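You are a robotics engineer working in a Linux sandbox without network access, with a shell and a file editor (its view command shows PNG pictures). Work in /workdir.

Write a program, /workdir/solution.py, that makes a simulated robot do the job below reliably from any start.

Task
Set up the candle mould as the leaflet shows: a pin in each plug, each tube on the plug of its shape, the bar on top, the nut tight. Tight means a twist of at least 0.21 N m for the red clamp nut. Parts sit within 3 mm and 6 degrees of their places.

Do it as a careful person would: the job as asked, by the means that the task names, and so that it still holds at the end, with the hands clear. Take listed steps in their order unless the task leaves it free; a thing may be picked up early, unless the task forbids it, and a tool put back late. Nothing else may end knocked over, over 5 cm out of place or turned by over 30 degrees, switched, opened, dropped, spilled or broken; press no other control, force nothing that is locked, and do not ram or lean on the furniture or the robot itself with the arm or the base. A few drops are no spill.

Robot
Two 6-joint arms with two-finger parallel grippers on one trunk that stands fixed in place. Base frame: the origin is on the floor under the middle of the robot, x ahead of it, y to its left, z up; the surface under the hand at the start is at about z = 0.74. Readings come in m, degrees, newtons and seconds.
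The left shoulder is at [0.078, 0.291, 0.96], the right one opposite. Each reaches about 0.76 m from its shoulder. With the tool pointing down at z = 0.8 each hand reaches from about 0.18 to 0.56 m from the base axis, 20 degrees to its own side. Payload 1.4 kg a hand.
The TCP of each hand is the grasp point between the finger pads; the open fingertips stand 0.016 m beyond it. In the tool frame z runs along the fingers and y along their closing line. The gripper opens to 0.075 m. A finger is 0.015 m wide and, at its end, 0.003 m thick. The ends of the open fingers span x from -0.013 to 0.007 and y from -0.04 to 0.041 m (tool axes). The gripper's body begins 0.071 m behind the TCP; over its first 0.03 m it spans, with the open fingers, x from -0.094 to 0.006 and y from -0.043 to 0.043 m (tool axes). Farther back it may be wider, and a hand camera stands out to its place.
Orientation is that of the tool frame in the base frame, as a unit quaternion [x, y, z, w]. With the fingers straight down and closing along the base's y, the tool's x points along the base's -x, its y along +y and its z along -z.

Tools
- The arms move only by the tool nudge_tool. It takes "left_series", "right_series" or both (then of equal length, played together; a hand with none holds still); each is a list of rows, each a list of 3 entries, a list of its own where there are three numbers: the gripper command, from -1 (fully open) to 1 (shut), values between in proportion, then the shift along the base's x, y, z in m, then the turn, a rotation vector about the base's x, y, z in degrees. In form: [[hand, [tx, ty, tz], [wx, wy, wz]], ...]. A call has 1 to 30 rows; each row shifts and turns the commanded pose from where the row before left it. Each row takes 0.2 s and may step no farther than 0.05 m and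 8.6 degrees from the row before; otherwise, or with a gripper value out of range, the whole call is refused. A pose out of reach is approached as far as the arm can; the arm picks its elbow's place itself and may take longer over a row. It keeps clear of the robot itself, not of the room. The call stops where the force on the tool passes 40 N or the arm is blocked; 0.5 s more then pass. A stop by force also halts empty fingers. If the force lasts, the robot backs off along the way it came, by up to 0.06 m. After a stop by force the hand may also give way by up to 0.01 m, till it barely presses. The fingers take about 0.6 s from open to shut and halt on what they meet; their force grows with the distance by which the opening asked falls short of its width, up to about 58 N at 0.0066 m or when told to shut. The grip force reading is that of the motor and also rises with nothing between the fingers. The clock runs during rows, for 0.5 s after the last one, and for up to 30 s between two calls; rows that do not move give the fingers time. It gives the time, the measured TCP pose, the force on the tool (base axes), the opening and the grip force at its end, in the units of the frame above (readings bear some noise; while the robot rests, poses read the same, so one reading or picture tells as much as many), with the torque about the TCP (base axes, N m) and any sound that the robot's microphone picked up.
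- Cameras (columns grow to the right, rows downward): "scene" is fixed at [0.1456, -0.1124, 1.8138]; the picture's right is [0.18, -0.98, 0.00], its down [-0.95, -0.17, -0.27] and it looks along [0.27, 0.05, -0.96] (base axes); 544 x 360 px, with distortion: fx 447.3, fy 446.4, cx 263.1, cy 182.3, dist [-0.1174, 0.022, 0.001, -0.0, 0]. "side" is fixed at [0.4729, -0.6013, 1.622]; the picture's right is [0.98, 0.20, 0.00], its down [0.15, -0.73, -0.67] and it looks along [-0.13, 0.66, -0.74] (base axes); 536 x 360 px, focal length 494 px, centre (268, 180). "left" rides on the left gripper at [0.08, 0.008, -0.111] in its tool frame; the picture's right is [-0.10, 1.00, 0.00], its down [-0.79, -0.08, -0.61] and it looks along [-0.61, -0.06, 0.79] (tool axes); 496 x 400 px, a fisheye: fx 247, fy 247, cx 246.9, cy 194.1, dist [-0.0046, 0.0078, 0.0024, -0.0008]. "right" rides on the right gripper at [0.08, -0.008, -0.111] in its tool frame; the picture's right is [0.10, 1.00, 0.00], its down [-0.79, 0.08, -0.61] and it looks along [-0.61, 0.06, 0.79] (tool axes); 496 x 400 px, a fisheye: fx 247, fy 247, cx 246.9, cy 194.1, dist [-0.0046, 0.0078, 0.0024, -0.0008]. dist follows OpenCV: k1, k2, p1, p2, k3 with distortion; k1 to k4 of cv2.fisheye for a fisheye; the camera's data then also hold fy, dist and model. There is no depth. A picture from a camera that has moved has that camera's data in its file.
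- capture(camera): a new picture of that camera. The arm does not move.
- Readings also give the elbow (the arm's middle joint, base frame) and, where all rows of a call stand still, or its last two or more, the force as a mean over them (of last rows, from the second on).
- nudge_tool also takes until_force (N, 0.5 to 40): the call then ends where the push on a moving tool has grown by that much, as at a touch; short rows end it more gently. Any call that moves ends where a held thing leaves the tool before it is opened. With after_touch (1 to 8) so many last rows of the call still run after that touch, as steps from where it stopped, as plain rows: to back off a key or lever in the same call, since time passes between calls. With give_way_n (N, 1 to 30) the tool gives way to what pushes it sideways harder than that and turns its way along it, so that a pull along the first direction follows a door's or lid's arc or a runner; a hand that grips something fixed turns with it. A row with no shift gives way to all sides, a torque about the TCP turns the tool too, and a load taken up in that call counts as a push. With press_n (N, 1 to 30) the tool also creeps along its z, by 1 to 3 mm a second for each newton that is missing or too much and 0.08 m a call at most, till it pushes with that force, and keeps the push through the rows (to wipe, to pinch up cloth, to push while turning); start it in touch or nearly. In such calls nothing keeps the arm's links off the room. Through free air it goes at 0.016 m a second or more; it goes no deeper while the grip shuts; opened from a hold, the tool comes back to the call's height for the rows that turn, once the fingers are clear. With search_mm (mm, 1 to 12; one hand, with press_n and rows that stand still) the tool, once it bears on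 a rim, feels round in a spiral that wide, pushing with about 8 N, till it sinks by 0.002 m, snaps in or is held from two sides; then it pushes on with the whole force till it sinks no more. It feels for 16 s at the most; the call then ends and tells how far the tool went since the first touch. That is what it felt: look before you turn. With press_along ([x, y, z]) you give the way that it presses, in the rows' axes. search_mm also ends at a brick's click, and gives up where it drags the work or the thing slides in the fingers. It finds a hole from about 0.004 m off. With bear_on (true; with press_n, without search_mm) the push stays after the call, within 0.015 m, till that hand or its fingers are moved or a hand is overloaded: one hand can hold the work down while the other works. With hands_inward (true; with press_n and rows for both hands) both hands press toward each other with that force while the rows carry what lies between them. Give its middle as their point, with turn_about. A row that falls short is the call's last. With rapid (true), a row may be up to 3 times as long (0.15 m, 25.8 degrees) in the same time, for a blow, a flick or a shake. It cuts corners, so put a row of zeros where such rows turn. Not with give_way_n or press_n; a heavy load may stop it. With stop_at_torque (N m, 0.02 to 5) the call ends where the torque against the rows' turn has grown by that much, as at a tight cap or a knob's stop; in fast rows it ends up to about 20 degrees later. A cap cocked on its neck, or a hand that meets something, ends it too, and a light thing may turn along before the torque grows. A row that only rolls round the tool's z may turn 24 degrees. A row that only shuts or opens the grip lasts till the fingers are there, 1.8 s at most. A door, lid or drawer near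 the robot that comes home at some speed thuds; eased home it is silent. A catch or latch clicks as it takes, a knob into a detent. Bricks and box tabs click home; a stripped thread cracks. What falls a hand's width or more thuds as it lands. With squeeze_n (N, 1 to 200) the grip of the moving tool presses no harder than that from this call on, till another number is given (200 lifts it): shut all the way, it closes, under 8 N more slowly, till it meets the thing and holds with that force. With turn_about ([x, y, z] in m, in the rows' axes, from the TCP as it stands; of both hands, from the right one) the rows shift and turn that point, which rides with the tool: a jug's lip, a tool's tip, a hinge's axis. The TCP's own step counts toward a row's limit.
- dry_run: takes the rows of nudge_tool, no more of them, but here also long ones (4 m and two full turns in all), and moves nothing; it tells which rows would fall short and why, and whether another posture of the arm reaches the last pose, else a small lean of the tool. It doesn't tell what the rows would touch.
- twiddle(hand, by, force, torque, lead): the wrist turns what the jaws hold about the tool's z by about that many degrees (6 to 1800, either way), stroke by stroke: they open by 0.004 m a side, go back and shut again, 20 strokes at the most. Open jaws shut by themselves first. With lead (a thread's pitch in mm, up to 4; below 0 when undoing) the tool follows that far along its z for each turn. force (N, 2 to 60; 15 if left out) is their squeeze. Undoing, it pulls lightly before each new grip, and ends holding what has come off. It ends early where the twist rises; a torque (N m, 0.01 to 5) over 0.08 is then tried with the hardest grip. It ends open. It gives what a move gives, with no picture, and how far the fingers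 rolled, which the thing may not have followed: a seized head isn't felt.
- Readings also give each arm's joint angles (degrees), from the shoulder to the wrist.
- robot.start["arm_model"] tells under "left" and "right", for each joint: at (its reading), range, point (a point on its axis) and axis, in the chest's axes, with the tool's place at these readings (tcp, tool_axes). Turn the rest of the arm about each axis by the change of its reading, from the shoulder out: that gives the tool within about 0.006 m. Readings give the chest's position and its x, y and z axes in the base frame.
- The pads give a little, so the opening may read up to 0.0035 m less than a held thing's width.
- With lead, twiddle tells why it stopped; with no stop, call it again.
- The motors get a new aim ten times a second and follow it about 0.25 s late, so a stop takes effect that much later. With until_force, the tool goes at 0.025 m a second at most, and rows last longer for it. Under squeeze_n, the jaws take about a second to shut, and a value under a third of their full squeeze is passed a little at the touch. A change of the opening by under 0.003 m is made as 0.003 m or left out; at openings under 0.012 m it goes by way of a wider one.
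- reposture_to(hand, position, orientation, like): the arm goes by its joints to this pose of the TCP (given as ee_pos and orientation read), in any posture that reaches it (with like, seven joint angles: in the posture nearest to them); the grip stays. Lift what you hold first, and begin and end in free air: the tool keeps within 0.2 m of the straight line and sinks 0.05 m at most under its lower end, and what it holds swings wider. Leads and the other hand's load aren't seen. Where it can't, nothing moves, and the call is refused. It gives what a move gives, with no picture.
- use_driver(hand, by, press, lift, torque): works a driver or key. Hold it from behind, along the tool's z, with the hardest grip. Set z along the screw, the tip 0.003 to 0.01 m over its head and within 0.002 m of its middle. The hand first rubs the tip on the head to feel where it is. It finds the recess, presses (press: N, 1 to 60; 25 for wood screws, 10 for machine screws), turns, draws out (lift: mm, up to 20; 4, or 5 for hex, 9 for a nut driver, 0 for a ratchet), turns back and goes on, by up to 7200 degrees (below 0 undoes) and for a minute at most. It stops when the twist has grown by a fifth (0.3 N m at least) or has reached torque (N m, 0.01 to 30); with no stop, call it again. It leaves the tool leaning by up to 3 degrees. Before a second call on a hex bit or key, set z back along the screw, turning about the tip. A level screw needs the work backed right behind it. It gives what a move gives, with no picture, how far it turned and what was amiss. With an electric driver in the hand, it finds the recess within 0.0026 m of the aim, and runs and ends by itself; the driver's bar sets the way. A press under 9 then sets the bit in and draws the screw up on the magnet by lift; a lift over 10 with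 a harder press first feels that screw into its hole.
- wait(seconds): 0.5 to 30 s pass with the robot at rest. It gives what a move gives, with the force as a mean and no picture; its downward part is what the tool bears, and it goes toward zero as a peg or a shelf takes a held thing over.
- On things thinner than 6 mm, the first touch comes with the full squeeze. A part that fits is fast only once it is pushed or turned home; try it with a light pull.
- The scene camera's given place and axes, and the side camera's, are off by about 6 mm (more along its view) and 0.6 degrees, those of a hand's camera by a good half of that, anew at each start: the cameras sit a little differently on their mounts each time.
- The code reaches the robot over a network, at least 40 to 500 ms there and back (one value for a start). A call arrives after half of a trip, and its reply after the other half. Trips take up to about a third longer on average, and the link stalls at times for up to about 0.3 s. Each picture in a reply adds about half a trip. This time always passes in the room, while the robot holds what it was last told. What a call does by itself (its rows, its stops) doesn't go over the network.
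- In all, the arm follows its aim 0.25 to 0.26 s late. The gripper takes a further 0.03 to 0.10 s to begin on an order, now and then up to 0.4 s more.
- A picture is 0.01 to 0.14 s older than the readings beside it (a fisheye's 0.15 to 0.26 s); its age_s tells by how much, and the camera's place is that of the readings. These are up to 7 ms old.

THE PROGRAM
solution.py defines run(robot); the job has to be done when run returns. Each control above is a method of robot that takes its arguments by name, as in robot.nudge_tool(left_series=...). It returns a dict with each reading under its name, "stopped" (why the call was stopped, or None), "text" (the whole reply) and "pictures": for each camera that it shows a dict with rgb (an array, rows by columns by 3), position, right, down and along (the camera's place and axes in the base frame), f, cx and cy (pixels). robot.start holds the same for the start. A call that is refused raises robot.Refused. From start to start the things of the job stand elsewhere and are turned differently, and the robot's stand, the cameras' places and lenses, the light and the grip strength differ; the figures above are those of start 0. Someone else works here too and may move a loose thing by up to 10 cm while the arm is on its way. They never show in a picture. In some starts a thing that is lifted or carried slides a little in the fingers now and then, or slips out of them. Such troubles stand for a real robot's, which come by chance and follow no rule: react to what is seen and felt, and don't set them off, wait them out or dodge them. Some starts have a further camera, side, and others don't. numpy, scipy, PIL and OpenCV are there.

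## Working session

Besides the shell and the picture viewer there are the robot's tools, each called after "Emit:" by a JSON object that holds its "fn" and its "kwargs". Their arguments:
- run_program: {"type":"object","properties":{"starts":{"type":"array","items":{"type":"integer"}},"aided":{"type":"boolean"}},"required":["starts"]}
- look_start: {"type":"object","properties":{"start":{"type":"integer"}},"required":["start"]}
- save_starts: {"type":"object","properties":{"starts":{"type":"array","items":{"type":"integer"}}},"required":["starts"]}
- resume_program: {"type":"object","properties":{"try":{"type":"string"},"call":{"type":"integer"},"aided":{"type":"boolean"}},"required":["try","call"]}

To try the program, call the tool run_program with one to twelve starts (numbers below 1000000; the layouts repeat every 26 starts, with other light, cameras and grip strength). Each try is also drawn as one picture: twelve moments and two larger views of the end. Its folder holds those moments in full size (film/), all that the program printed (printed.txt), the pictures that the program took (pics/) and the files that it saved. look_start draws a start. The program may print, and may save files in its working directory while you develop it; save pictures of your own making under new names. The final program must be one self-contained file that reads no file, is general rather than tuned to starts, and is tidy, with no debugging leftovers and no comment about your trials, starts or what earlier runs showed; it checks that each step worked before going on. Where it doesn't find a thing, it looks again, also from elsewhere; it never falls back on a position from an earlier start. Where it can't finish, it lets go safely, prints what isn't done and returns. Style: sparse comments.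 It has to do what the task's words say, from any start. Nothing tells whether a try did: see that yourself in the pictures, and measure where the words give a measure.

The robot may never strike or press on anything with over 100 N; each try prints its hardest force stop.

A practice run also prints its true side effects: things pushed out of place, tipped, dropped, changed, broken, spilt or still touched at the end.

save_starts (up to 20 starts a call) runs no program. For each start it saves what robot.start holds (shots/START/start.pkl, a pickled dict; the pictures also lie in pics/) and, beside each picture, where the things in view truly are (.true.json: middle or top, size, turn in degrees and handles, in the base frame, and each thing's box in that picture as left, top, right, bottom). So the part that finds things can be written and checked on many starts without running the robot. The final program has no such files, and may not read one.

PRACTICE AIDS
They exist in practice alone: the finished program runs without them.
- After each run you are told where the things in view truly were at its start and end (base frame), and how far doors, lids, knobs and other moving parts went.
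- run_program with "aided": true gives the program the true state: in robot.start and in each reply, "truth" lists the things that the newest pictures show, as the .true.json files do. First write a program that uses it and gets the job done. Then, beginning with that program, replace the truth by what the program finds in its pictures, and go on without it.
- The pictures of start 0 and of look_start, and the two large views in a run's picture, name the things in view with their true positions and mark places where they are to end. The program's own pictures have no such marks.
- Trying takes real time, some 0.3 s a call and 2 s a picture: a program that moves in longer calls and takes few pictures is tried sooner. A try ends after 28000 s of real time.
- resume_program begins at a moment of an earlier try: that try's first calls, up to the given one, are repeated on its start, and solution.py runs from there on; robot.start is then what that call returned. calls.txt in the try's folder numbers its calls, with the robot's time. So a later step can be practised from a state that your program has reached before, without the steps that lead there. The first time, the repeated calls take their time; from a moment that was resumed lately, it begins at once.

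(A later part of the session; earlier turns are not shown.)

```bash
cd /workdir/dev; cat p3.py p4.py
```

```text
# ---------------------------------------------------------------- arms

class Chain:
    """Closed-form kinematics of one arm, in joint angles that are alike for both arms."""
    JOINTS = [0, 1, 3, 4, 5, 6]

    def __init__(self, start, side):
        model, chest = start['arm_model'][side], np.array(start['chest position'])
        mirror = np.sign(model['axis'][0][2])
        self.side = side
        self.sign, self.zero = np.array([mirror, 1, 1, 1, mirror, mirror]), rad([0, 0, 0, 0, 90, 0])
        self.limits = np.sort((rad(model['range'])[self.JOINTS].T - self.zero).T * self.sign[:, None])
        q, P = self.canonical(model['at']), np.array(model['point'])[self.JOINTS] + chest
        self.root = np.r_[P[0, :2], P[1, 2]]
        forearm, wrist = rot(2, -q[0]) @ (P[3] - P[2]), rot(2, q[0]) @ rot(1, q[1:4].sum())
        self.bend = q[1] + q[2] - np.arctan2(forearm[0], forearm[2])
        self.links = norm(P[1] - self.root), norm(P[2] - P[1]), norm(forearm), (P[4] - P[3]) @ wrist[:, 2]
        self.tip = ((model['tcp'] + chest - P[3] - self.links[3] * wrist[:, 2])
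                    @ wrist @ rot(0, q[4]) @ rot(2, q[5]))

    def canonical(self, degrees):
        return (rad(degrees)[self.JOINTS] - self.zero) * self.sign

    def frames(self, q):
        """The places of shoulder, elbow and the two wrist joints, and the tool's pose."""
        yaw, pitch = rot(2, q[..., 0]), np.cumsum(q[..., 1:4], -1) - (0, self.bend, 0)
        points = [self.root + self.links[0] * yaw[..., 0]]
        for k in range(3):
            R = yaw @ rot(1, pitch[..., k])
            points.append(points[-1] + self.links[k + 1] * R[..., 2])
        R = R @ rot(0, q[..., 4]) @ rot(2, q[..., 5])
        return points, pose(points[-1] + R @ self.tip, R)

    def fk(self, q):
        return self.frames(q)[1]

    def jacobian(self, q):
        return offset(self.fk(q + 1e-6 * np.eye(6)), self.fk(q)).T / 1e-6

    def ik(self, T):
        offset_, upper, fore, wrist = self.links
        w = apply(T, -self.tip) - self.root
        yaw = np.arctan2(w[..., 1], w[..., 0])
        L = rot(2, -yaw) @ T[..., :3, :3]
        pitch = np.arctan2(L[..., 0, 2], L[..., 2, 2]) % (2 * np.pi)
        r = np.hypot(w[..., 0], w[..., 1]) - offset_ - wrist * np.sin(pitch)
        z = w[..., 2] - wrist * np.cos(pitch)
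        fold = np.arccos(np.clip((r * r + z * z - upper ** 2 - fore ** 2) / (2 * upper * fore), -1, 1))
        lift = np.arctan2(r, z) - np.arctan2(fore * np.sin(fold), upper + fore * np.cos(fold))
        return np.stack([yaw, lift, fold + self.bend, pitch - lift - fold - self.bend,
                         -np.arcsin(np.clip(L[..., 1, 2], -1, 1)), np.arctan2(L[..., 1, 0], L[..., 1, 1])], -1)

    def margin(self, q):
        """Degrees to the nearest joint limit or to a stretched elbow."""
        limits = np.minimum(q - self.limits[:, 0], self.limits[:, 1] - q).min(-1)
        return np.degrees(np.minimum(limits, (q[..., 2] - self.bend - rad(8)) / 3))

    def weight(self, q):
        """The rough torque of the arm's own weight on each joint."""
        P, T = self.frames(q)
        centres = [(a + b) / 2 for a, b in zip(P, P[1:])] + [P[3] + T[..., :3, :3] @ (0.005, 0, 0.07)]
        yaw = rot(2, q[..., 0])
        axes = [yaw[..., 1]] * 3 + [(yaw @ rot(1, q[..., 1:4].sum(-1)))[..., 0]]
        torque = np.zeros(q.shape)
        for j, axis in enumerate(axes):
            lever = sum(force * (c - P[j]) for force, c in zip((11.8, 9.8, 5.9, 9.8)[j:], centres[j:]))
            torque[..., j + 1] = lever[..., 0] * axis[..., 1] - lever[..., 1] * axis[..., 0]
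        return torque

    def read(self, reply):
        """Joint angles from a reply, sharpened by its finer tool pose."""
        q = self.canonical(reply[self.side + '_joint angles'])
        T = pose(reply[self.side + '_ee_pos'], Rotation.from_quat(reply[self.side + '_orientation']).as_matrix())
        weights = np.repeat([4.0, 0.75], 3)
        J = self.jacobian(q) * weights[:, None]
        return q + np.linalg.solve(J.T @ J + np.eye(6), J.T @ (weights * offset(T, self.fk(q))))


class Fingers:
    """The gripper's shape in the tool frame."""
    OPEN, FACE, TIP = 0.075, 0.0057, 0.016
    DEPTHS = np.array([-0.071, -0.052, -0.042, -0.03, -0.015, -0.005, 0.005, 0.015])
    THICKNESS = np.array([0.0221, 0.0221, 0.0187, 0.0134, 0.0072, 0.0057, 0.0037, 0.0016])
    BACK = np.array([-0.075, -0.065, -0.056, -0.0448, -0.031, -0.022, -0.0138, -0.0036])

    def __init__(self, gap):
        self.gap = gap

    def edges(self, eye):
        rows, z = [], np.linspace(-0.05, 0.013, 24)
        for k in (-1, 1):
            outer = np.c_[0 * z + self.FACE, k * (self.gap / 2 + np.interp(z, self.DEPTHS, self.THICKNESS)), z]
            inner = np.c_[np.interp(z, self.DEPTHS, self.BACK),
                          k * (self.gap / 2 + np.interp(z, (-0.03, -0.01, 0.005), (0.002, 0.0005, 0.0001))), z][8:]
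            rows += [edges(P, unit(np.gradient(P, axis=0)), (0, side, 0), -BRIGHT, contrast=14)
                     for P, side in ((outer, k), (inner, -k))]
            rows.append(edges([(0.0034, k * (self.gap / 2 + 0.001), 0.0159)], (0, 1, 0), UP, -BRIGHT, 14, 3))
        return np.vstack(rows)

    def shell(self):
        for k in (-1, 1):
            rings = [[(self.FACE, k * (self.gap / 2 + t), z), (self.FACE, k * self.gap / 2, z), (x, k * self.gap / 2, z)]
                     for z, t, x in zip(self.DEPTHS, self.THICKNESS, self.BACK)]
            yield from (np.array(a + b) for a, b in zip(rings, rings[1:]))
        yield np.array([(x, y, z) for x in (0.006, -0.094) for y in (-0.062, 0, 0.062) for z in (-0.067, -0.13)])

    def balls(self):
        """Spheres that cover fingers, body and camera, as rows of middle and radius."""
        rows = []
        for z in (0.0142, 0.01, 0.005, -0.001, -0.008, -0.016, -0.026, -0.038, -0.052):
            r, back = max(np.interp(z, self.DEPTHS, self.THICKNESS) / 2, 0.0015), np.interp(z, self.DEPTHS, self.BACK)
            count = int((self.FACE - back) / (r + 0.003)) + 1
            rows += [(x, k * (self.gap / 2 + r), z, r) for k in (-1, 1)
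                     for x in np.linspace(back + r / 2, self.FACE + 0.001 - r, max(count, 2))]
        wide = max(0.028, self.gap / 2 + 0.004)
        rows += [(x, y, -0.085, 0.02) for x in (-0.01, -0.044, -0.078) for y in np.linspace(-wide, wide, 4)]
        rows += [(-0.044, 0, -0.12, 0.042), (0.015, 0, -0.115, 0.015), (0.045, 0, -0.12, 0.015), (0.085, 0, -0.118, 0.027)]
        return np.array(rows)


class Lead:
    """How far a command has to lead the joints, for their friction and for the weight in the hand.

    A Kalman filter learns a scale for each joint's friction, and that weight.
    """
    STIFFNESS = np.array([80, 80, 80, 10, 10, 10])
    IDLE, PER_TORQUE = rad([0.25, 0.34, 0.05, 0.18, 0.36, 0.34]), rad([0, 0.042, 0.08, 0.46, 0.45, 0])

    def __init__(self, chain):
        self.chain, self.state, self.cov = chain, np.r_[np.ones(6), 0.0], np.diag([0.12 ** 2] * 6 + [0])

    def carry(self, weight):
        self.cov[6], self.cov[:, 6] = 0, 0
        self.state[6], self.cov[6, 6] = weight, 0.25 ** 2 * (weight > 0)

    def terms(self, q, heading):
        band = self.IDLE + self.PER_TORQUE * np.abs(self.chain.weight(q))
        return np.c_[np.diag(heading * band), self.chain.jacobian(q)[2] / self.STIFFNESS]

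    def at(self, q, heading):
        return self.terms(q, heading) @ self.state

    def learn(self, q, heading, seen):
        H, back = self.terms(q, heading), np.linalg.inv(self.chain.jacobian(q))
        self.cov += np.diag([0.015 ** 2] * 6 + [0])
        S = H @ self.cov @ H.T + back @ spread(0.7, 0.13) @ back.T + rad(0.06) ** 2 * np.eye(6)
        miss = seen - H @ self.state
        gain = self.cov @ H.T @ np.linalg.inv(S) / max(1, miss @ np.linalg.solve(S, miss) / 10)
        self.state, self.cov = self.state + gain @ miss, self.cov - gain @ H @ self.cov


class Hand:
    """One arm with its camera. It corrects for joint friction and for errors in the joint readings."""
    PLAY = rad([0.17, 0.05, 0.04, 0.03, 0.05, 0.04])
    # Error terms: joint offsets, sag under load, the tool's seat and the shoulder's seat.
    USUAL = np.r_[np.zeros(6), rad([0, 0.02, 0.05, 0.25, 0.8, 0]), 0.0015, 0, 0.0015, np.zeros(9)]
    DOUBT = np.r_[rad([0.5, 1.2, 1.8, 2, 1.5, 2.8, 0, 0.05, 0.1, 0.25, 0.3, 0]), [0.0015] * 3, rad([0.3] * 3),
                  0.007, 0.007, 0.001, rad([0, 0, 0.6])]

    def __init__(self, robot, side):
        self.robot, self.side, self.chain = robot, side, Chain(robot.start, side)
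        self.reply, self.q = robot.start, self.chain.read(robot.start)
        self.aim, self.grip = self.chain.fk(self.q), -1.0
        self.lead, self.slack = Lead(self.chain), np.zeros(6)
        self.mount = inv(self.aim) @ View(robot.start['pictures'][side]).T
        self.errors, self.gains = self.USUAL, 1.0
        self.calibrated, self.load, self.hold = False, None, None

    @property
    def gap(self):
        return self.reply[self.side + '_finger_gap']

    @property
    def twist(self):
        return self.reply[self.side + '_wrist_torque'][2]

    @property
    def links(self):
        return self.q - self.PLAY * self.slack

    @property
    def T(self):
        return self.tool(self.links)

    def tool(self, q, errors=None):
        e = self.errors if errors is None else errors
        T = self.chain.fk(q + e[:6] + e[6:12] * self.chain.weight(q))
        return nudged(np.eye(4), e[18:]) @ T @ nudged(np.eye(4), e[12:18])

    def joints(self, T):
        e = self.errors
        q = self.chain.ik(inv(nudged(np.eye(4), e[18:])) @ T @ inv(nudged(np.eye(4), e[12:18]))) - e[:6]
        return q - e[6:12] * self.chain.weight(q - e[6:12] * self.chain.weight(q))

    def balls(self, q, gap):
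        """The middles and radii of spheres round gripper, forearm and load, at joint positions q."""
        rows, P = Fingers(gap).balls(), self.chain.frames(q)[0]
        if self.load is not None:
            cover = self.load.balls()
            rows = np.vstack([rows, np.c_[apply(self.hold, cover[:, :3]), cover[:, 3]]])
        arm = np.stack([P[1] + t * (P[2] - P[1]) for t in (0, 0.25, 0.5, 0.75, 1)] + [P[3]], -2)
        return np.concatenate([arm, apply(self.tool(q), rows[:, :3])], -2), np.r_[[0.045] * 6, rows[:, 3]]

    def shell(self):
        P, T = self.chain.frames(self.q)
        star = 0.06 * np.vstack([np.eye(3), -np.eye(3)])
        return ([np.vstack([a + star, b + star]) for a, b in zip(P, P[1:])]
                + [apply(T, points) for points in Fingers(self.gap).shell()]
                + [np.vstack([P[3], apply(T, self.mount[:3, 3]) + star / 2])])

    def row_to(self, aim):
        step = offset(aim, self.aim)
        shift, turn = step[:3].round(4), np.degrees(step[3:]).round(2)
        self.aim = nudged(self.aim, np.r_[shift, rad(turn)])
        return [self.grip, shift.tolist(), turn.tolist()]

    def send(self, aims, **options):
        """Plays commanded poses, split into rows that the robot accepts."""
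        poses, last = [], self.aim
        for aim in aims:
            step = offset(aim, last)
            n = int(max(norm(step[:3]) / 0.045, norm(step[3:]) / rad(8))) + 1
            poses += [nudged(last, step * (k + 1) / n) for k in range(n)]
            last = aim
        for k in range(0, len(poses), 30):
            before, rows = self.aim, [self.row_to(T) for T in poses[k:k + 30]]
            try:
                self.take(self.robot.nudge_tool(**{self.side + '_series': rows}, **options))
            except self.robot.Refused as reason:
                self.aim = before
                raise Trouble('a move was refused: %s' % reason)
            if self.reply['stopped'] or 'out of reach' in self.reply['text']:
                self.aim = self.chain.fk(self.q)
                return False
        return True

    def take(self, reply):
        q = self.chain.read(reply)
        self.slack = np.clip(self.slack + (q - self.q) / (2 * self.PLAY), -1, 1)
        self.reply, self.q = reply, q

    def follow(self, path, free=True, **options):
        """Runs through joint positions, each led by as much as friction will hold the joints back."""
        last, slack, still = self.links, self.slack, rad(0.05)
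        travel = np.array(path) - last
        first = travel[(np.abs(travel) > still).argmax(0), range(6)]
        heading = np.where(np.where(np.abs(first) > still, first, slack) < 0, -1, 1)
        aims = list(np.linspace(self.chain.ik(self.aim), self.q + self.lead.at(last, heading), 4)[1:3])
        for q in path:
            heading = np.where((last - q) * heading > still, -heading, heading)
            ahead = np.maximum((q - last) * heading, 0) * heading
            last, slack = last + ahead, np.clip(slack + ahead / self.PLAY, -1, 1)
            aims.append(q + self.PLAY * slack + self.lead.at(q, heading))
        aims = np.clip(aims, self.chain.limits[:, 0] + rad(0.3), self.chain.limits[:, 1] - rad(0.3))
        done = self.send(self.chain.fk(np.vstack([aims, aims[-1:]])), **options)
        if done and free and np.abs(travel).max() > rad(2):
            self.lead.learn(self.q, heading, self.chain.ik(self.aim) - self.q)
        return done

    def pushing(self, T, point, force):
        """The joint aims with which a point of the tool, held at T, exerts this force."""
        q = self.joints(T)
        wrench = np.r_[force, np.cross(T[:3, :3] @ point, force)]
        return q + wrench @ self.chain.jacobian(q) / Lead.STIFFNESS

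    def line(self, T, step=0.012, **options):
        """A straight move that slows down at its end."""
        d = offset(T, self.T)
        n = int(max(norm(d[:3]), 0.2 * norm(d[3:])) / step) + 1
        t = np.r_[np.arange(1, n) / n, 1 - 0.4 / n, 1 - 0.12 / n, 1][:, None]
        return self.follow(self.joints(nudged(self.T, d * t)), **options)

    def settle(self, T, tolerance, point=np.zeros(3), step=0.012):
        """Moves straight to T, and corrects till a point of the tool is within tolerance along the tool's axes."""
        for _ in range(4):
            if norm((apply(self.T, point) - apply(T, point)) * (1, 1, 0.6) @ T[:3, :3] / tolerance) < 1:
                break
            self.line(T, step)

    def set_gap(self, gap, **options):
        self.grip = float(np.clip(1 - 2 * gap / Fingers.OPEN, -1, 1))
        self.send([self.aim] * 2, **options)

    def carry(self, part):
        self.load = part
        self.lead.carry(part.weight if part else 0.0)

    def look(self):
        view = View(self.robot.capture(camera=self.side)['pictures'][self.side], self.gains)
        view.T = self.T @ self.mount
        return view.without(apply(self.T, P) for P in Fingers(self.gap).shell())

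    def find_fingers(self, views):
        """Corrects the camera's seat on the gripper by where it sees the open fingers."""
        view = copy.copy(views[0])
        view.T, view.blocked = self.mount, 0 * view.blocked
        view.image = np.mean([np.sqrt(64 * v.image) for v in views], 0)
        fit = Fit(view, Fingers(Fingers.OPEN), np.eye(4), hinged(spread(2.7, 0.25), view.eye),
                  reaches=(12, 10, 8, 6, 4, 3, 2, 2))
        if fit.quality > 0.4:
            self.mount = inv(fit.T) @ self.mount

    def calibrate(self, sightings, base):
        """Fits the error terms to sightings of the base: joints, the camera pose assumed, the fit."""
        Q, cameras, fits = zip(*sightings)
        Q, cameras, seen = np.array(Q), np.array(cameras), np.array([fit.T for fit in fits])
        sharpness = np.linalg.inv(np.linalg.cholesky([2 * fit.cov + spread(0.4, 0.08) for fit in fits]))

        def residuals(x):
            expected = cameras @ inv(self.tool(Q, self.USUAL + x * self.DOUBT) @ self.mount) @ base
            r = (sharpness @ offset(expected, seen)[..., None]).ravel()
            return np.r_[r / (1 + r * r / 9) ** 0.25, x]

        result = least_squares(residuals, np.zeros(len(self.USUAL)))
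        self.errors = self.USUAL + result.x * self.DOUBT
        return norm(result.fun[:6 * len(Q)].reshape(-1, 6), axis=1)


# ---------------------------------------------------------------- planning

TILTS = rad(np.r_[-50:56:5, 57.5:66:2.5])


def clearance(hand, q, gap, obstacles, floor=True):
    """The least distance between the arm at joint positions q and the things round it."""
    P, radii = hand.balls(q, gap)
    # Only the fingers and their load may come down to the table.
    headroom = P[..., 2] - TABLE - np.where(radii < 0.0125, -0.012, 0.007)
    trunk = np.maximum(np.maximum(P[..., 0] - 0.12, P[..., 2] - 0.98), np.abs(P[..., 1]) - 0.38)
    free = np.minimum(headroom, trunk) - radii if floor else np.ones(P.shape[:-1])
    for thing in obstacles:
        near = norm(P - thing.middle, axis=-1) - radii < norm(thing.half) + thing.height / 2 + 0.12
        near &= P[..., 2] - radii < thing.middle[2] + max(thing.height, 0.11) + 0.04
        free[near] = np.minimum(free[near], thing.distance(P[near]) - np.broadcast_to(radii, near.shape)[near])
    return free.min(-1)


def pose_costs(hand, poses, lifts, gap, obstacles):
    """How awkward tool poses are, together with the way up from them; infinite where impossible."""
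    q = hand.joints(np.stack([shifted(poses, UP * lift) for lift in lifts], 1))
    margin, cost = hand.chain.margin(q).min(1), np.full(len(poses), np.inf)
    tips = apply(poses, [(x, y, Fingers.TIP) for x in (-0.003, Fingers.FACE) for y in (-gap / 2, gap / 2)])
    for k in np.array_split(np.flatnonzero((margin > 2.5) & (tips[..., 2].min(1) > TABLE - 0.0015)), 4):
        if len(k):
            room = clearance(hand, q[k], gap, obstacles).min(1)
            cost[k] = np.where(room > 0.001, 0.008 / np.maximum(room, 0.001), np.inf)
    return cost + 5 / np.maximum(margin, 1) + 0.25 * (q[:, 0, 4:] ** 2).sum(1)


class Grasp:
    """A hand, its pose G on a part, and the part's poses at origin and goal; the cost covers both ends."""

    def __init__(self, cost, hand, G, width, pinch, origin, goal):
        self.cost, self.hand, self.G, self.width, self.pinch = cost, hand, G, width, pinch
        self.origin, self.goal, self.hold = origin, goal, inv(G)


def open_gap(width):
    return np.minimum(width + 0.016, Fingers.OPEN)


def parting_gap(width):
    return np.maximum(width + 0.007, 0.014)


def best_grasp(hand, part, goal, obstacles, rough=False):
    """The best way for one hand to bring a part to its goal.

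    In a rough move a tube may be taken from any side, and may end up standing turned in any way.
    """
    askew = rough and isinstance(part, Tube)
    sides, turns = rad(Part.sides if askew else part.sides), 0 if askew and lean_of(goal) < 0.1 else part.turns
    turns = turns if part.seat is None else 1
    rise, sweep = (0.04, 0) if rough else (part.rise, part.sweep)
    options = [(tilt, *pinch) for tilt in TILTS for pinch in part.pinches(tilt) if part.fallen or tilt > rad(-21)]
    tilts, heights, points, extras = map(np.array, zip(*options))
    G = pose(heights[:, None] * UP, tool_axes(sides[:, None], tilts)) @ pose(-points)
    widths = np.array([part.width(side) for side in sides]).round(3)
    take, put = np.zeros((2,) + G.shape[:2])
    for width in np.unique(widths):
        k, shape = widths == width, (-1, len(options))
        poses = G[k].reshape(-1, 4, 4)
        take[k] = pose_costs(hand, part.T @ poses, (0, 0.025, 0.05), open_gap(width), obstacles).reshape(shape)
        put[k] = pose_costs(hand, goal @ poses, (0, 0.025, rise), parting_gap(width), obstacles).reshape(shape)
    take += 60 * askew * (widths - widths.min())[:, None]
    put = np.mean([np.roll(put, k, 0) for k in range(sweep + 1)], 0)
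    alike = np.cos((sides[:, None] - sides) * turns) > 0.999
    cost = (take[:, None] + put + np.where(alike, 0, np.inf)[..., None]
            + extras + ((tilts - rad(part.best_tilt)) / rad(30)) ** 2)
    a, b, m = np.unravel_index(cost.argmin(), cost.shape)
    return Grasp(cost[a, b, m], hand, G[a, m], widths[a], points[m], part.T, goal @ flat(0, 0, sides[b] - sides[a], 0))


def joint_path(hand, corners):
    """Steps of one row each along straight lines in joint space, slower at both ends."""
    fine = np.vstack([np.linspace(a, b, 20) for a, b in zip(corners, corners[1:])])
    T = hand.chain.fk(fine)
    d = offset(T[1:], T[:-1])
    rows = np.r_[0, np.cumsum(np.max([norm(d[:, :3], axis=1) / 0.03, norm(d[:, 3:], axis=1) / rad(6.5),
                                      np.abs(np.diff(fine, axis=0)).max(1) / rad(7)], 0) + 1e-9)]
    t = np.linspace(0, 1, int(1.25 * rows[-1]) + 3)[1:]
    t = t - 0.75 * np.sin(2 * np.pi * t) / (2 * np.pi) * np.where(t < 0.5, 0.5, 1)
    return np.stack([np.interp(t * rows[-1], rows, column) for column in fine.T], 1), fine


def route(hand, goal, obstacles, room=0.025):
    """A path to the goal joints that passes over all loose parts, and higher or nearer if need be."""
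    def via(q, up, back):
        T, (P, radii) = hand.tool(q), hand.balls(q, hand.gap)
        up += far * max(0, TABLE + 0.14 - (P[:, 2] - radii).min())
        inward = unit((hand.chain.root - T[:3, 3]) * (1, 1, 0))
        q = hand.joints(shifted(T, UP * up + back * inward))
        return np.clip(q, hand.chain.limits[:, 0] + rad(3), hand.chain.limits[:, 1] - rad(3))

    ends = np.array([hand.links, goal])
    far = norm(np.diff(hand.tool(ends)[:, :2, 3], axis=0)) > 0.05
    allowed = np.minimum(clearance(hand, ends, hand.gap, obstacles) - 0.002, room)
    detours, best = [(0, 0), (0.04, 0), (0.08, 0), (0.06, 0.06), (0.13, 0.03), (0.12, 0.12)], (-np.inf, None)
    for first, second in sorted(((a, b) for a in detours for b in detours), key=np.sum):
        path, fine = joint_path(hand, [ends[0], via(ends[0], *first), via(goal, *second), goal])
        P = hand.chain.fk(fine)[:, :3, 3]
        wanted = np.minimum(room, (allowed + 0.15 * norm(P[:, None] - P[[0, -1]], axis=-1)).min(1))
        spare = (clearance(hand, fine, hand.gap, obstacles) - wanted).min()
        if spare >= 0:
            return path
        best = max(best, (spare, path), key=lambda option: option[0])
    if best[0] < -0.6 * room:
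        raise Trouble('no free way for the %s arm' % hand.side)
    return best[1]


def viewpoints(hand, base, obstacles, count=6):
    """Joint positions, as unlike each other as can be, from which the hand sees the whole base."""
    random, n = np.random.default_rng(0), 2500
    P = base.T[:3, 3] + random.uniform((-0.16, -0.14, 0.16), (0.0, 0.14, 0.22), (n, 3))
    azimuth = np.arctan2(*(P - hand.chain.root).T[1::-1]) + random.uniform(-0.7, 0.7, n)
    T = pose(P, tool_axes(azimuth, random.uniform(0, 0.8, n)) @ rot(2, random.uniform(-0.8, 0.8, n)))
    q = hand.joints(T)
    sight = unit(apply(inv(T @ hand.mount), apply(base.T, [(x, 0, base.PLATE) for x in (-0.135, 0, 0.135)])))
    q = q[(hand.chain.margin(q) > 5) & (sight[..., 2].min(1) > 0.7) & (sight[:, 1, 1] < -0.08)
          & (sight[..., 1].min(1) > -0.6)]
    q = q[clearance(hand, q, Fingers.OPEN, obstacles) > 0.04] if len(q) else q
    if len(q) < count:
        raise Trouble('the %s hand cannot look at the base' % hand.side)
    chosen = [q[norm(q - q.mean(0), axis=1).argmin()]]
    while len(chosen) < count:
        chosen.append(q[norm(q[:, None] - np.array(chosen), axis=-1).min(1).argmax()])
    tour = [chosen.pop(0)]
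    while chosen:
        tour.append(chosen.pop(norm(chosen - tour[-1], axis=1).argmin()))
    return tour
```

```bash
cd /workdir/dev; sed -n 1,330p p5.py
```

```text
# ---------------------------------------------------------------- the map of the kit

class Bench:
    """Where the parts are, and the pictures that tell it."""

    def __init__(self, robot):
        self.robot, self.hands = robot, [Hand(robot, side) for side in ('left', 'right')]
        self.base, self.leaflet, self.block, self.bar, self.nut = Base(), Leaflet(), Block(), Bar(), Nut()
        self.pins, self.tubes = [Pin() for _ in range(4)], make_tubes()
        self.parts = [self.base, self.leaflet, self.block, self.bar, self.nut] + self.pins + self.tubes
        self.scene_gains, self.scene_fix, self.backdrop, self.ends = 1.0, np.eye(4), None, ()
        for tube, x in zip(self.tubes, Base.SEATS):
            tube.place = pose((x, 0, Base.PLATE))
        self.bar.place = pose(UP * (Base.PLATE + self.tubes[0].height))
        self.nut.place = shifted(self.bar.place, UP * self.bar.height)

    def things(self, *excepted):
        excepted += tuple(hand.load for hand in self.hands)
        return [part for part in self.parts if part.T is not None and part not in excepted]

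    def loose(self):
        return [part for part in self.things(self.base, self.leaflet) if part.seat is None and not part.in_block]

    def scene(self):
        view = View(self.robot.capture(camera='scene')['pictures']['scene'], self.scene_gains)
        view.T = self.scene_fix @ view.T
        if self.backdrop is not None:
            view.changed = ramp(norm(cv2.GaussianBlur(view.image - self.backdrop, (0, 0), 1), axis=-1), 8, 20)
        return view.without(shell for hand in self.hands for shell in hand.shell())

    def loads(self):
        return [shell for hand in self.hands if hand.load for shell in hand.load.at(hand.T @ hand.hold).shell()]

    def unhidden(self, view, part, T):
        """The view without what stands in front of the part."""
        reach = norm(T[:2, 3] - view.eye[:2])
        shells = [shell for thing in self.things(part, self.leaflet, self.base, self.block) for shell in thing.shell()
                  if norm(thing.T[:2, 3] - view.eye[:2]) < reach or (part is self.base and thing.seat is not None)]
        return view.without(shells + self.loads())

    def open_table(self, P):
        x, y, _ = np.moveaxis(apply(inv(self.base.T), P), -1, 0)
        on_leaflet = apply(inv(levelled(self.leaflet.T)), P)
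        return (((np.abs(x) > 0.14) | (np.abs(y) > 0.045))
                & ((np.abs(on_leaflet[..., 0]) > 0.22) | (on_leaflet[..., 1] > 0)))

    def guesses(self, view, part, middle, radius):
        """Scores and rough poses of a part on the table; after a fall also toppled, propped up or on the mould."""
        if part not in self.pins:
            yield from detect(view, part, middle, radius, self.open_table, 3)
        if not part.fallen:
            return
        rest = view.without(shell for thing in self.things(part, self.base, self.leaflet) for shell in thing.shell())
        for score, T in detect(rest, Footprint(part) if part.topples else part, middle, radius,
                               lambda P: sample(view.changed, view.project(P)), 3):
            yield from ((score, lying) for lying in part.sprawls(T[:3, 3], yaw_of(T)))
        for T in self.ends:
            if norm(T[:2, 3] - middle) < radius:
                yield from ((0.5, shifted(T, UP * rise)) for rise in (0, part.entry))
                for way in rad(np.arange(0, 360, 60)):
                    yield 0.5, part.resting(T[:3, 3], rot(2, way) @ rot(1, 0.6 * part.prop) @ rot(2, -way) @ T[:3, :3], T[2, 3])

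    def locate(self, view, part, middle, radius, quality=0.0):
        """Notes the part's pose, if the view shows it within radius of middle."""
        found = []
        for score, T in self.guesses(view, part, middle, radius):
            if score > 0.3:
                fit = search(self.unhidden(view, part, T), part, T, part.blur(T), 600, 2)
                if fit.quality > quality and (score + fit.quality) / 2 > part.sure:
                    found.append((score + fit.quality + part.fallen * fit.merit / 30, fit.T))
        if found:
            self.note(part, max(found, key=lambda option: option[0])[1])
        return bool(found)

    def track(self, view, part, least=0.55):
        """Updates a loose part's pose. True if it was seen, False if it is missing, None if it is hidden."""
        T = part.T if part.fallen else levelled(part.T)
        own = self.unhidden(view, part, T)
        share = len(visible_edges(own, part, T)) / len(part.edges(apply(inv(T), view.eye)))
        if share < least:
            return None
        fit = scan(own, part, T, part.blur(T), part.aliases(T))
        if fit.quality < 0.5 + 0.1 * part.fallen and self.locate(view, part, T[:2, 3], 0.13, fit.quality + 0.1):
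            return True
        if fit.quality > 0.4:
            self.note(part, fit.T)
            return True
        return False if share > 0.55 else None

    def note(self, part, T):
        """Takes the pose T, or the one that looks the same and is nearest to the pose known so far."""
        if part.T is not None:
            turn, alike = yaw_of(inv(T) @ part.T), part.turns / (2 * np.pi)
            T = T @ flat(0, 0, np.round(turn * alike) / alike if alike else turn, 0)
        part.T, part.lost = T, False
        for other in self.parts:
            if part is self.base and other.seat is not None:
                other.T = T @ other.seat
            elif part is self.block and other.in_block:
                other.T, other.lost = T @ pose((Block.HOLES[self.pins.index(other)], 0, Block.HOLE_FLOOR)), False

    def find_base(self, view, middle, radius, cov):
        score, T = detect(view, self.base, middle, radius, count=1)[0]
        fit = max((search(view, self.base, T @ flat(0, 0, yaw, 0), cov) for yaw in (0, np.pi)),
                  key=lambda fit: fit.support)
        return fit.T if (score + fit.quality) / 2 > self.base.sure else None

    def survey(self):
        view, base = self.scene(), self.base
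        T = self.find_base(view, (0.5, 0.0), 0.3, spread((3, 3, 6), (0.3, 0.3, 1.5)))
        if T is None:
            raise Trouble('the base was not found')
        self.scene_gains, self.scene_fix = base.at(T).gains(view), levelled(T) @ inv(T)
        base.T = levelled(T)
        view = self.scene()
        self.backdrop = view.image
        usual = base.T @ pose((0, -0.135, 0.005), rot(0, Leaflet.LEAN))
        fit = search(view, self.leaflet, usual, spread((20, 15, 1), (1, 0.2, 5), base.T[:3, :3]), 6000)
        self.leaflet.T = fit.T if fit.quality > 0.45 else usual
        for part in self.tubes + [self.block, self.bar, self.nut]:
            self.locate(view, part, base.T[:2, 3], 0.42)

    def see_base(self, view):
        self.base.covered = [tube.seat is not None for tube in self.tubes]
        low, T = self.unhidden(view, self.base, self.base.T), levelled(self.base.T)
        cov = spread((2, 2, 0.8), (0.25, 0.25, 0.7))
        fit = Fit(low, self.base, T, cov)
        if fit.quality < 0.5 and fit.support > 25:
            fit = search(low, self.base, T, spread((6, 6, 0.8), (0.25, 0.25, 2.5)))
        seen = fit.quality > 0.35
        if seen:
            T, cov = fit.T, fit.cov + spread(0.2, 0.05)
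        if any(self.base.covered):
            fit = Fit(view.without(self.loads() + list(self.nut.shell())), Crown(self.parts), T, cov)
            T, seen = fit.T if fit.quality > 0.35 else T, seen or fit.quality > 0.35
        found = None if seen else self.find_base(low, T[:2, 3], 0.13, spread((3, 3, 0.8), (0.25, 0.25, 1.5)))
        self.note(self.base, T if found is None else found)
        if norm(offset(self.base.T, T) * (1, 1, 1, 0, 0, 0.1)) > 0.008:
            raise Trouble('the base was moved')

    def see_seated(self, view, part, rises=()):
        """Refines the pose of a part on the mould; tells whether it was seen there."""
        fit = scan(view, part, part.T, part.doubt, shifted(part.T, np.outer(rises, UP)))
        if fit.quality > 0.35:
            part.T, part.seat, part.doubt = fit.T, inv(self.base.T) @ fit.T, fit.cov + part.play() / 50
        return fit.quality > 0.35

    def see_load(self, view, grasp):
        """Finds the load in the fingers: near to where it was gripped, or wherever it has slid."""
        hand, part, T = grasp.hand, grasp.hand.load, grasp.hand.T
        prior = T @ grasp.hold
        arm = apply(T, grasp.pinch) - prior[:3, 3]
        fit = scan(view, part, prior, hinged(spread((1.2, 0.5, 1.2), (0.6, 1.5, 0.6), T[:3, :3]), arm),
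                   shifted(prior, np.outer(np.arange(0.004, 0.031, 0.003), -UP)))
        if fit.quality < 0.5 and not isinstance(part, Pin):
            wide = search(view, part, prior, hinged(spread((8, 0.5, 8), (0.6, 10, 0.6), T[:3, :3]), arm), 5000)
            fit = wide if wide.merit > fit.merit + 5 else fit
        hand.hold = inv(T) @ fit.T if fit.quality > 0.3 else grasp.hold
        if fit.quality > 0.45 and norm(offset(hand.hold, grasp.hold) * (1, 1, 1, 0.06, 0.06, 0.06)) > 0.005:
            grasp.hold = hand.hold

    def free_spots(self, part, obstacles):
        """Bare places on the mat for a part, those with most room for the hand first."""
        yaws = rad(np.arange(0, 180, 15 if part is self.bar else 180))
        grid = np.meshgrid(np.arange(-0.26, 0.27, 0.02), np.arange(0.07, 0.3, 0.02), yaws)
        mat, cover = levelled(self.leaflet.T), part.balls()
        spots = mat @ flat(*(a.ravel() for a in grid), 0)
        rim = apply(spots, rectangle(*(part.half + 0.008), 0.015).points @ np.eye(2, 3))
        view = self.scene().without(part.shell())
        uv = view.project(rim)
        tint = unit(sample(view.image, uv))
        bare = (norm(tint - np.median(tint, (0, 1)), axis=-1) < 0.08) | ~view.shows(uv)
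        x, y, _ = np.moveaxis(apply(inv(mat), rim), -1, 0)
        room = np.min([(thing.distance(apply(spots, cover[:, :3])) - cover[:, 3]).min(1)
                       for thing in self.things(part)], 0)
        free = (bare.mean(1) > 0.75) & (np.abs(x).max(1) < 0.29) & (y.max(1) < 0.31) & (room > 0.015)
        middles = spots[:, :3, 3] + 0.02 * UP
        hand_room = np.min([thing.distance(middles) for thing in obstacles + self.things(part)], 0)
        reach = np.min([norm((middles - hand.chain.root)[:, :2], axis=1) for hand in self.hands], 0)
        merit = np.minimum(hand_room, 0.1) + np.minimum(room, 0.03) - 0.5 * np.abs(reach - 0.38)
        chosen = []
        for T in spots[free][np.argsort(-merit[free])]:
            if all(norm(offset(T, other) * (1, 1, 1, 0, 0, 0.1)) > 0.045 for other in chosen) and len(chosen) < 8:
                chosen.append(T)
        return chosen


# ---------------------------------------------------------------- moving parts about

class Cell(Bench):
    """The two hands at the bench. One works at a time, while the other is parked."""
    AWKWARD = 8

    def __init__(self, robot):
        super().__init__(robot)
        self.active, self.grasp = None, None

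    def park(self, hand):
        out = np.sign(hand.chain.root[1])
        self.travel(hand, hand.joints(pose((0.23, 0.5 * out, 1.07), tool_axes(rad(50) * out, rad(25)))))
        self.active = None

    def engage(self, hand):
        """Makes this hand (or none) the one at work."""
        if self.active not in (None, hand):
            self.park(self.active)
        self.active = hand

    def travel(self, hand, q, room=0.025):
        if not hand.follow(route(hand, q, self.things(), room)):
            raise Trouble('the %s arm was stopped on its way' % hand.side)

    def calibrate(self, hand):
        self.engage(hand)
        hand.set_gap(Fingers.OPEN)
        base, views, sightings = self.base, [], []
        for q in viewpoints(hand, base, self.things()):
            self.travel(hand, q, 0.04)
            views.append((hand.look(), hand.links))
        hand.find_fingers([view for view, _ in views])
        for view, q in views:
            view.T = hand.tool(q) @ hand.mount
            T = detect(view, base, base.T[:2, 3], 0.05, count=1)[0][1]
            T = T @ flat(0, 0, np.pi * (np.cos(yaw_of(T) - yaw_of(base.T)) < 0), 0)
            fit = search(view, base, T, spread(3, 1.5) if len(sightings) > 1 else spread(6, 3))
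            fit = Fit(view, base, fit.T, spread(10, 5))
            if fit.quality > 0.45:
                sightings.append((q, view.T, fit))
                misfit = hand.calibrate(sightings, base.T)
        if len(sightings) < 4 or np.median(misfit) > 4:
            raise Trouble('the %s arm could not be calibrated' % hand.side)
        hand.gains, hand.calibrated = base.gains(view), True

    def find(self, part):
        """Looks for a lost part: with the hand at work, from above, then from all round with each hand."""
        if self.active is not None and part.T is not None and self.locate(self.active.look(), part, part.T[:2, 3], 0.13):
            return
        self.engage(None)
        middle = self.base.T[:2, 3]
        if self.locate(self.scene(), part, middle, 0.42):
            return
        for hand in self.hands:
            for q in viewpoints(hand, self.base, self.things()):
                self.engage(hand)
                self.travel(hand, q, 0.04)
                if self.locate(hand.look(), part, middle, 0.36):
                    return
        raise Trouble('the %s was not found' % part.name)

    def choose(self, part, goal, obstacles, rough=False):
        grasps = [best_grasp(hand, part, goal, obstacles, rough) for hand in self.hands]
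        return min(grasps, key=lambda grasp: grasp.cost + 0.6 * (grasp.hand is not self.active))

    def sight(self, hand, part, around=0.22):
        """Looks at a part that is about to be gripped, and at its neighbours. Tells whether all stayed."""
        view, target, stayed = hand.look(), self.block if part.in_block else part, True
        if part.seat is not None:
            self.see_base(view)
            self.see_seated(view, part)
            return True
        for thing in self.loose():
            if thing is target or norm(thing.middle - part.middle) < around:
                before, seen = thing.T, self.track(view, thing, 0.15 if thing is target else 0.55)
                change = offset(thing.T, before)
                stayed &= norm(change[:3]) < 0.012 and abs(change[5]) < rad(10)
                if thing is target and seen is False:
                    thing.lost = True
                    raise Trouble('the %s is not where it was' % thing.name)
        if part.in_block:
            part.sunk = self.block.height - Block.HOLE_FLOOR
            part.T = search(view, part, part.T, hinged(spread((1, 1, 0.7), (1.6, 1.6, 0.1)), 0.009 * UP), 800, 2).T
        return stayed

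    def approach(self, part, goal, rough=False):
        """Brings an open hand to just above a part, and follows the part if it is moved meanwhile."""
        for _ in range(4):
            grasp = self.choose(part, goal, self.things(part), rough)
            if grasp.cost == np.inf:
                raise Trouble('there is no grasp for the %s' % part.name)
            hand, clear = grasp.hand, part.height - apply(grasp.G, UP * Fingers.TIP)[2] + 0.012
            grasp.goal = inv(self.base.T) @ grasp.goal
            self.engage(hand)
            hand.set_gap(open_gap(grasp.width))
            self.travel(hand, hand.joints(shifted(part.T @ grasp.G, UP * max(clear + 0.015, 0.05))))
            if self.sight(hand, part):
                hand.settle(shifted(part.T @ grasp.G, UP * clear), 0.004)
                if self.sight(hand, part):
                    hand.settle(shifted(part.T @ grasp.G, UP * clear), 0.002, grasp.pinch)
                    return grasp
        raise Trouble('the %s does not stay put' % part.name)

    def seize(self, part, grasp):
        """Comes down round a part, makes sure that it is still there, and grips it."""
        hand = grasp.hand
        for _ in range(3):
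            hand.settle(part.T @ grasp.G, 0.0012, grasp.pinch, 0.008)
            stayed = self.sight(hand, part, 0)
            miss = apply(inv(hand.T) @ part.T @ grasp.G, grasp.pinch) - grasp.pinch
            if not stayed or norm(miss) < 0.0045:
                break
        if not stayed or norm(miss) > 0.006:
            raise Trouble('the %s is not between the fingers' % part.name)
        hand.set_gap(0, squeeze_n=part.squeeze)
        if not self.grips(hand, part) or hand.gap > grasp.width + 0.004:
            raise Trouble('the fingers missed the %s' % part.name)
        hand.hold = grasp.hold = pose(miss * (1, 0, 1)) @ grasp.hold

    def pick(self, part, goal, rough=False):
        grasp = self.approach(part, goal, rough)
        hand = grasp.hand
        self.seize(part, grasp)
        self.grasp, grasp.origin = grasp, part.T
        part.in_block, part.seat, part.sunk = False, None, 0.0
        hand.carry(part)
        hand.line(shifted(hand.T, 0.03 * part.T[:3, 2]), 0.006, free=False)
        if self.grips(hand, part):
            hand.line(shifted(hand.T, 0.02 * UP))
        self.check(grasp, load=not isinstance(part, Pin), base=False)
        return grasp

    @staticmethod
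    def grips(hand, part):
        return hand.gap > max(2 * part.half.min() - 0.006, 0.0008)

    def check(self, grasp, load=True, base=True):
        hand = grasp.hand
        if not self.grips(hand, hand.load):
            raise Trouble('the %s slipped out of the fingers' % hand.load.name)
```

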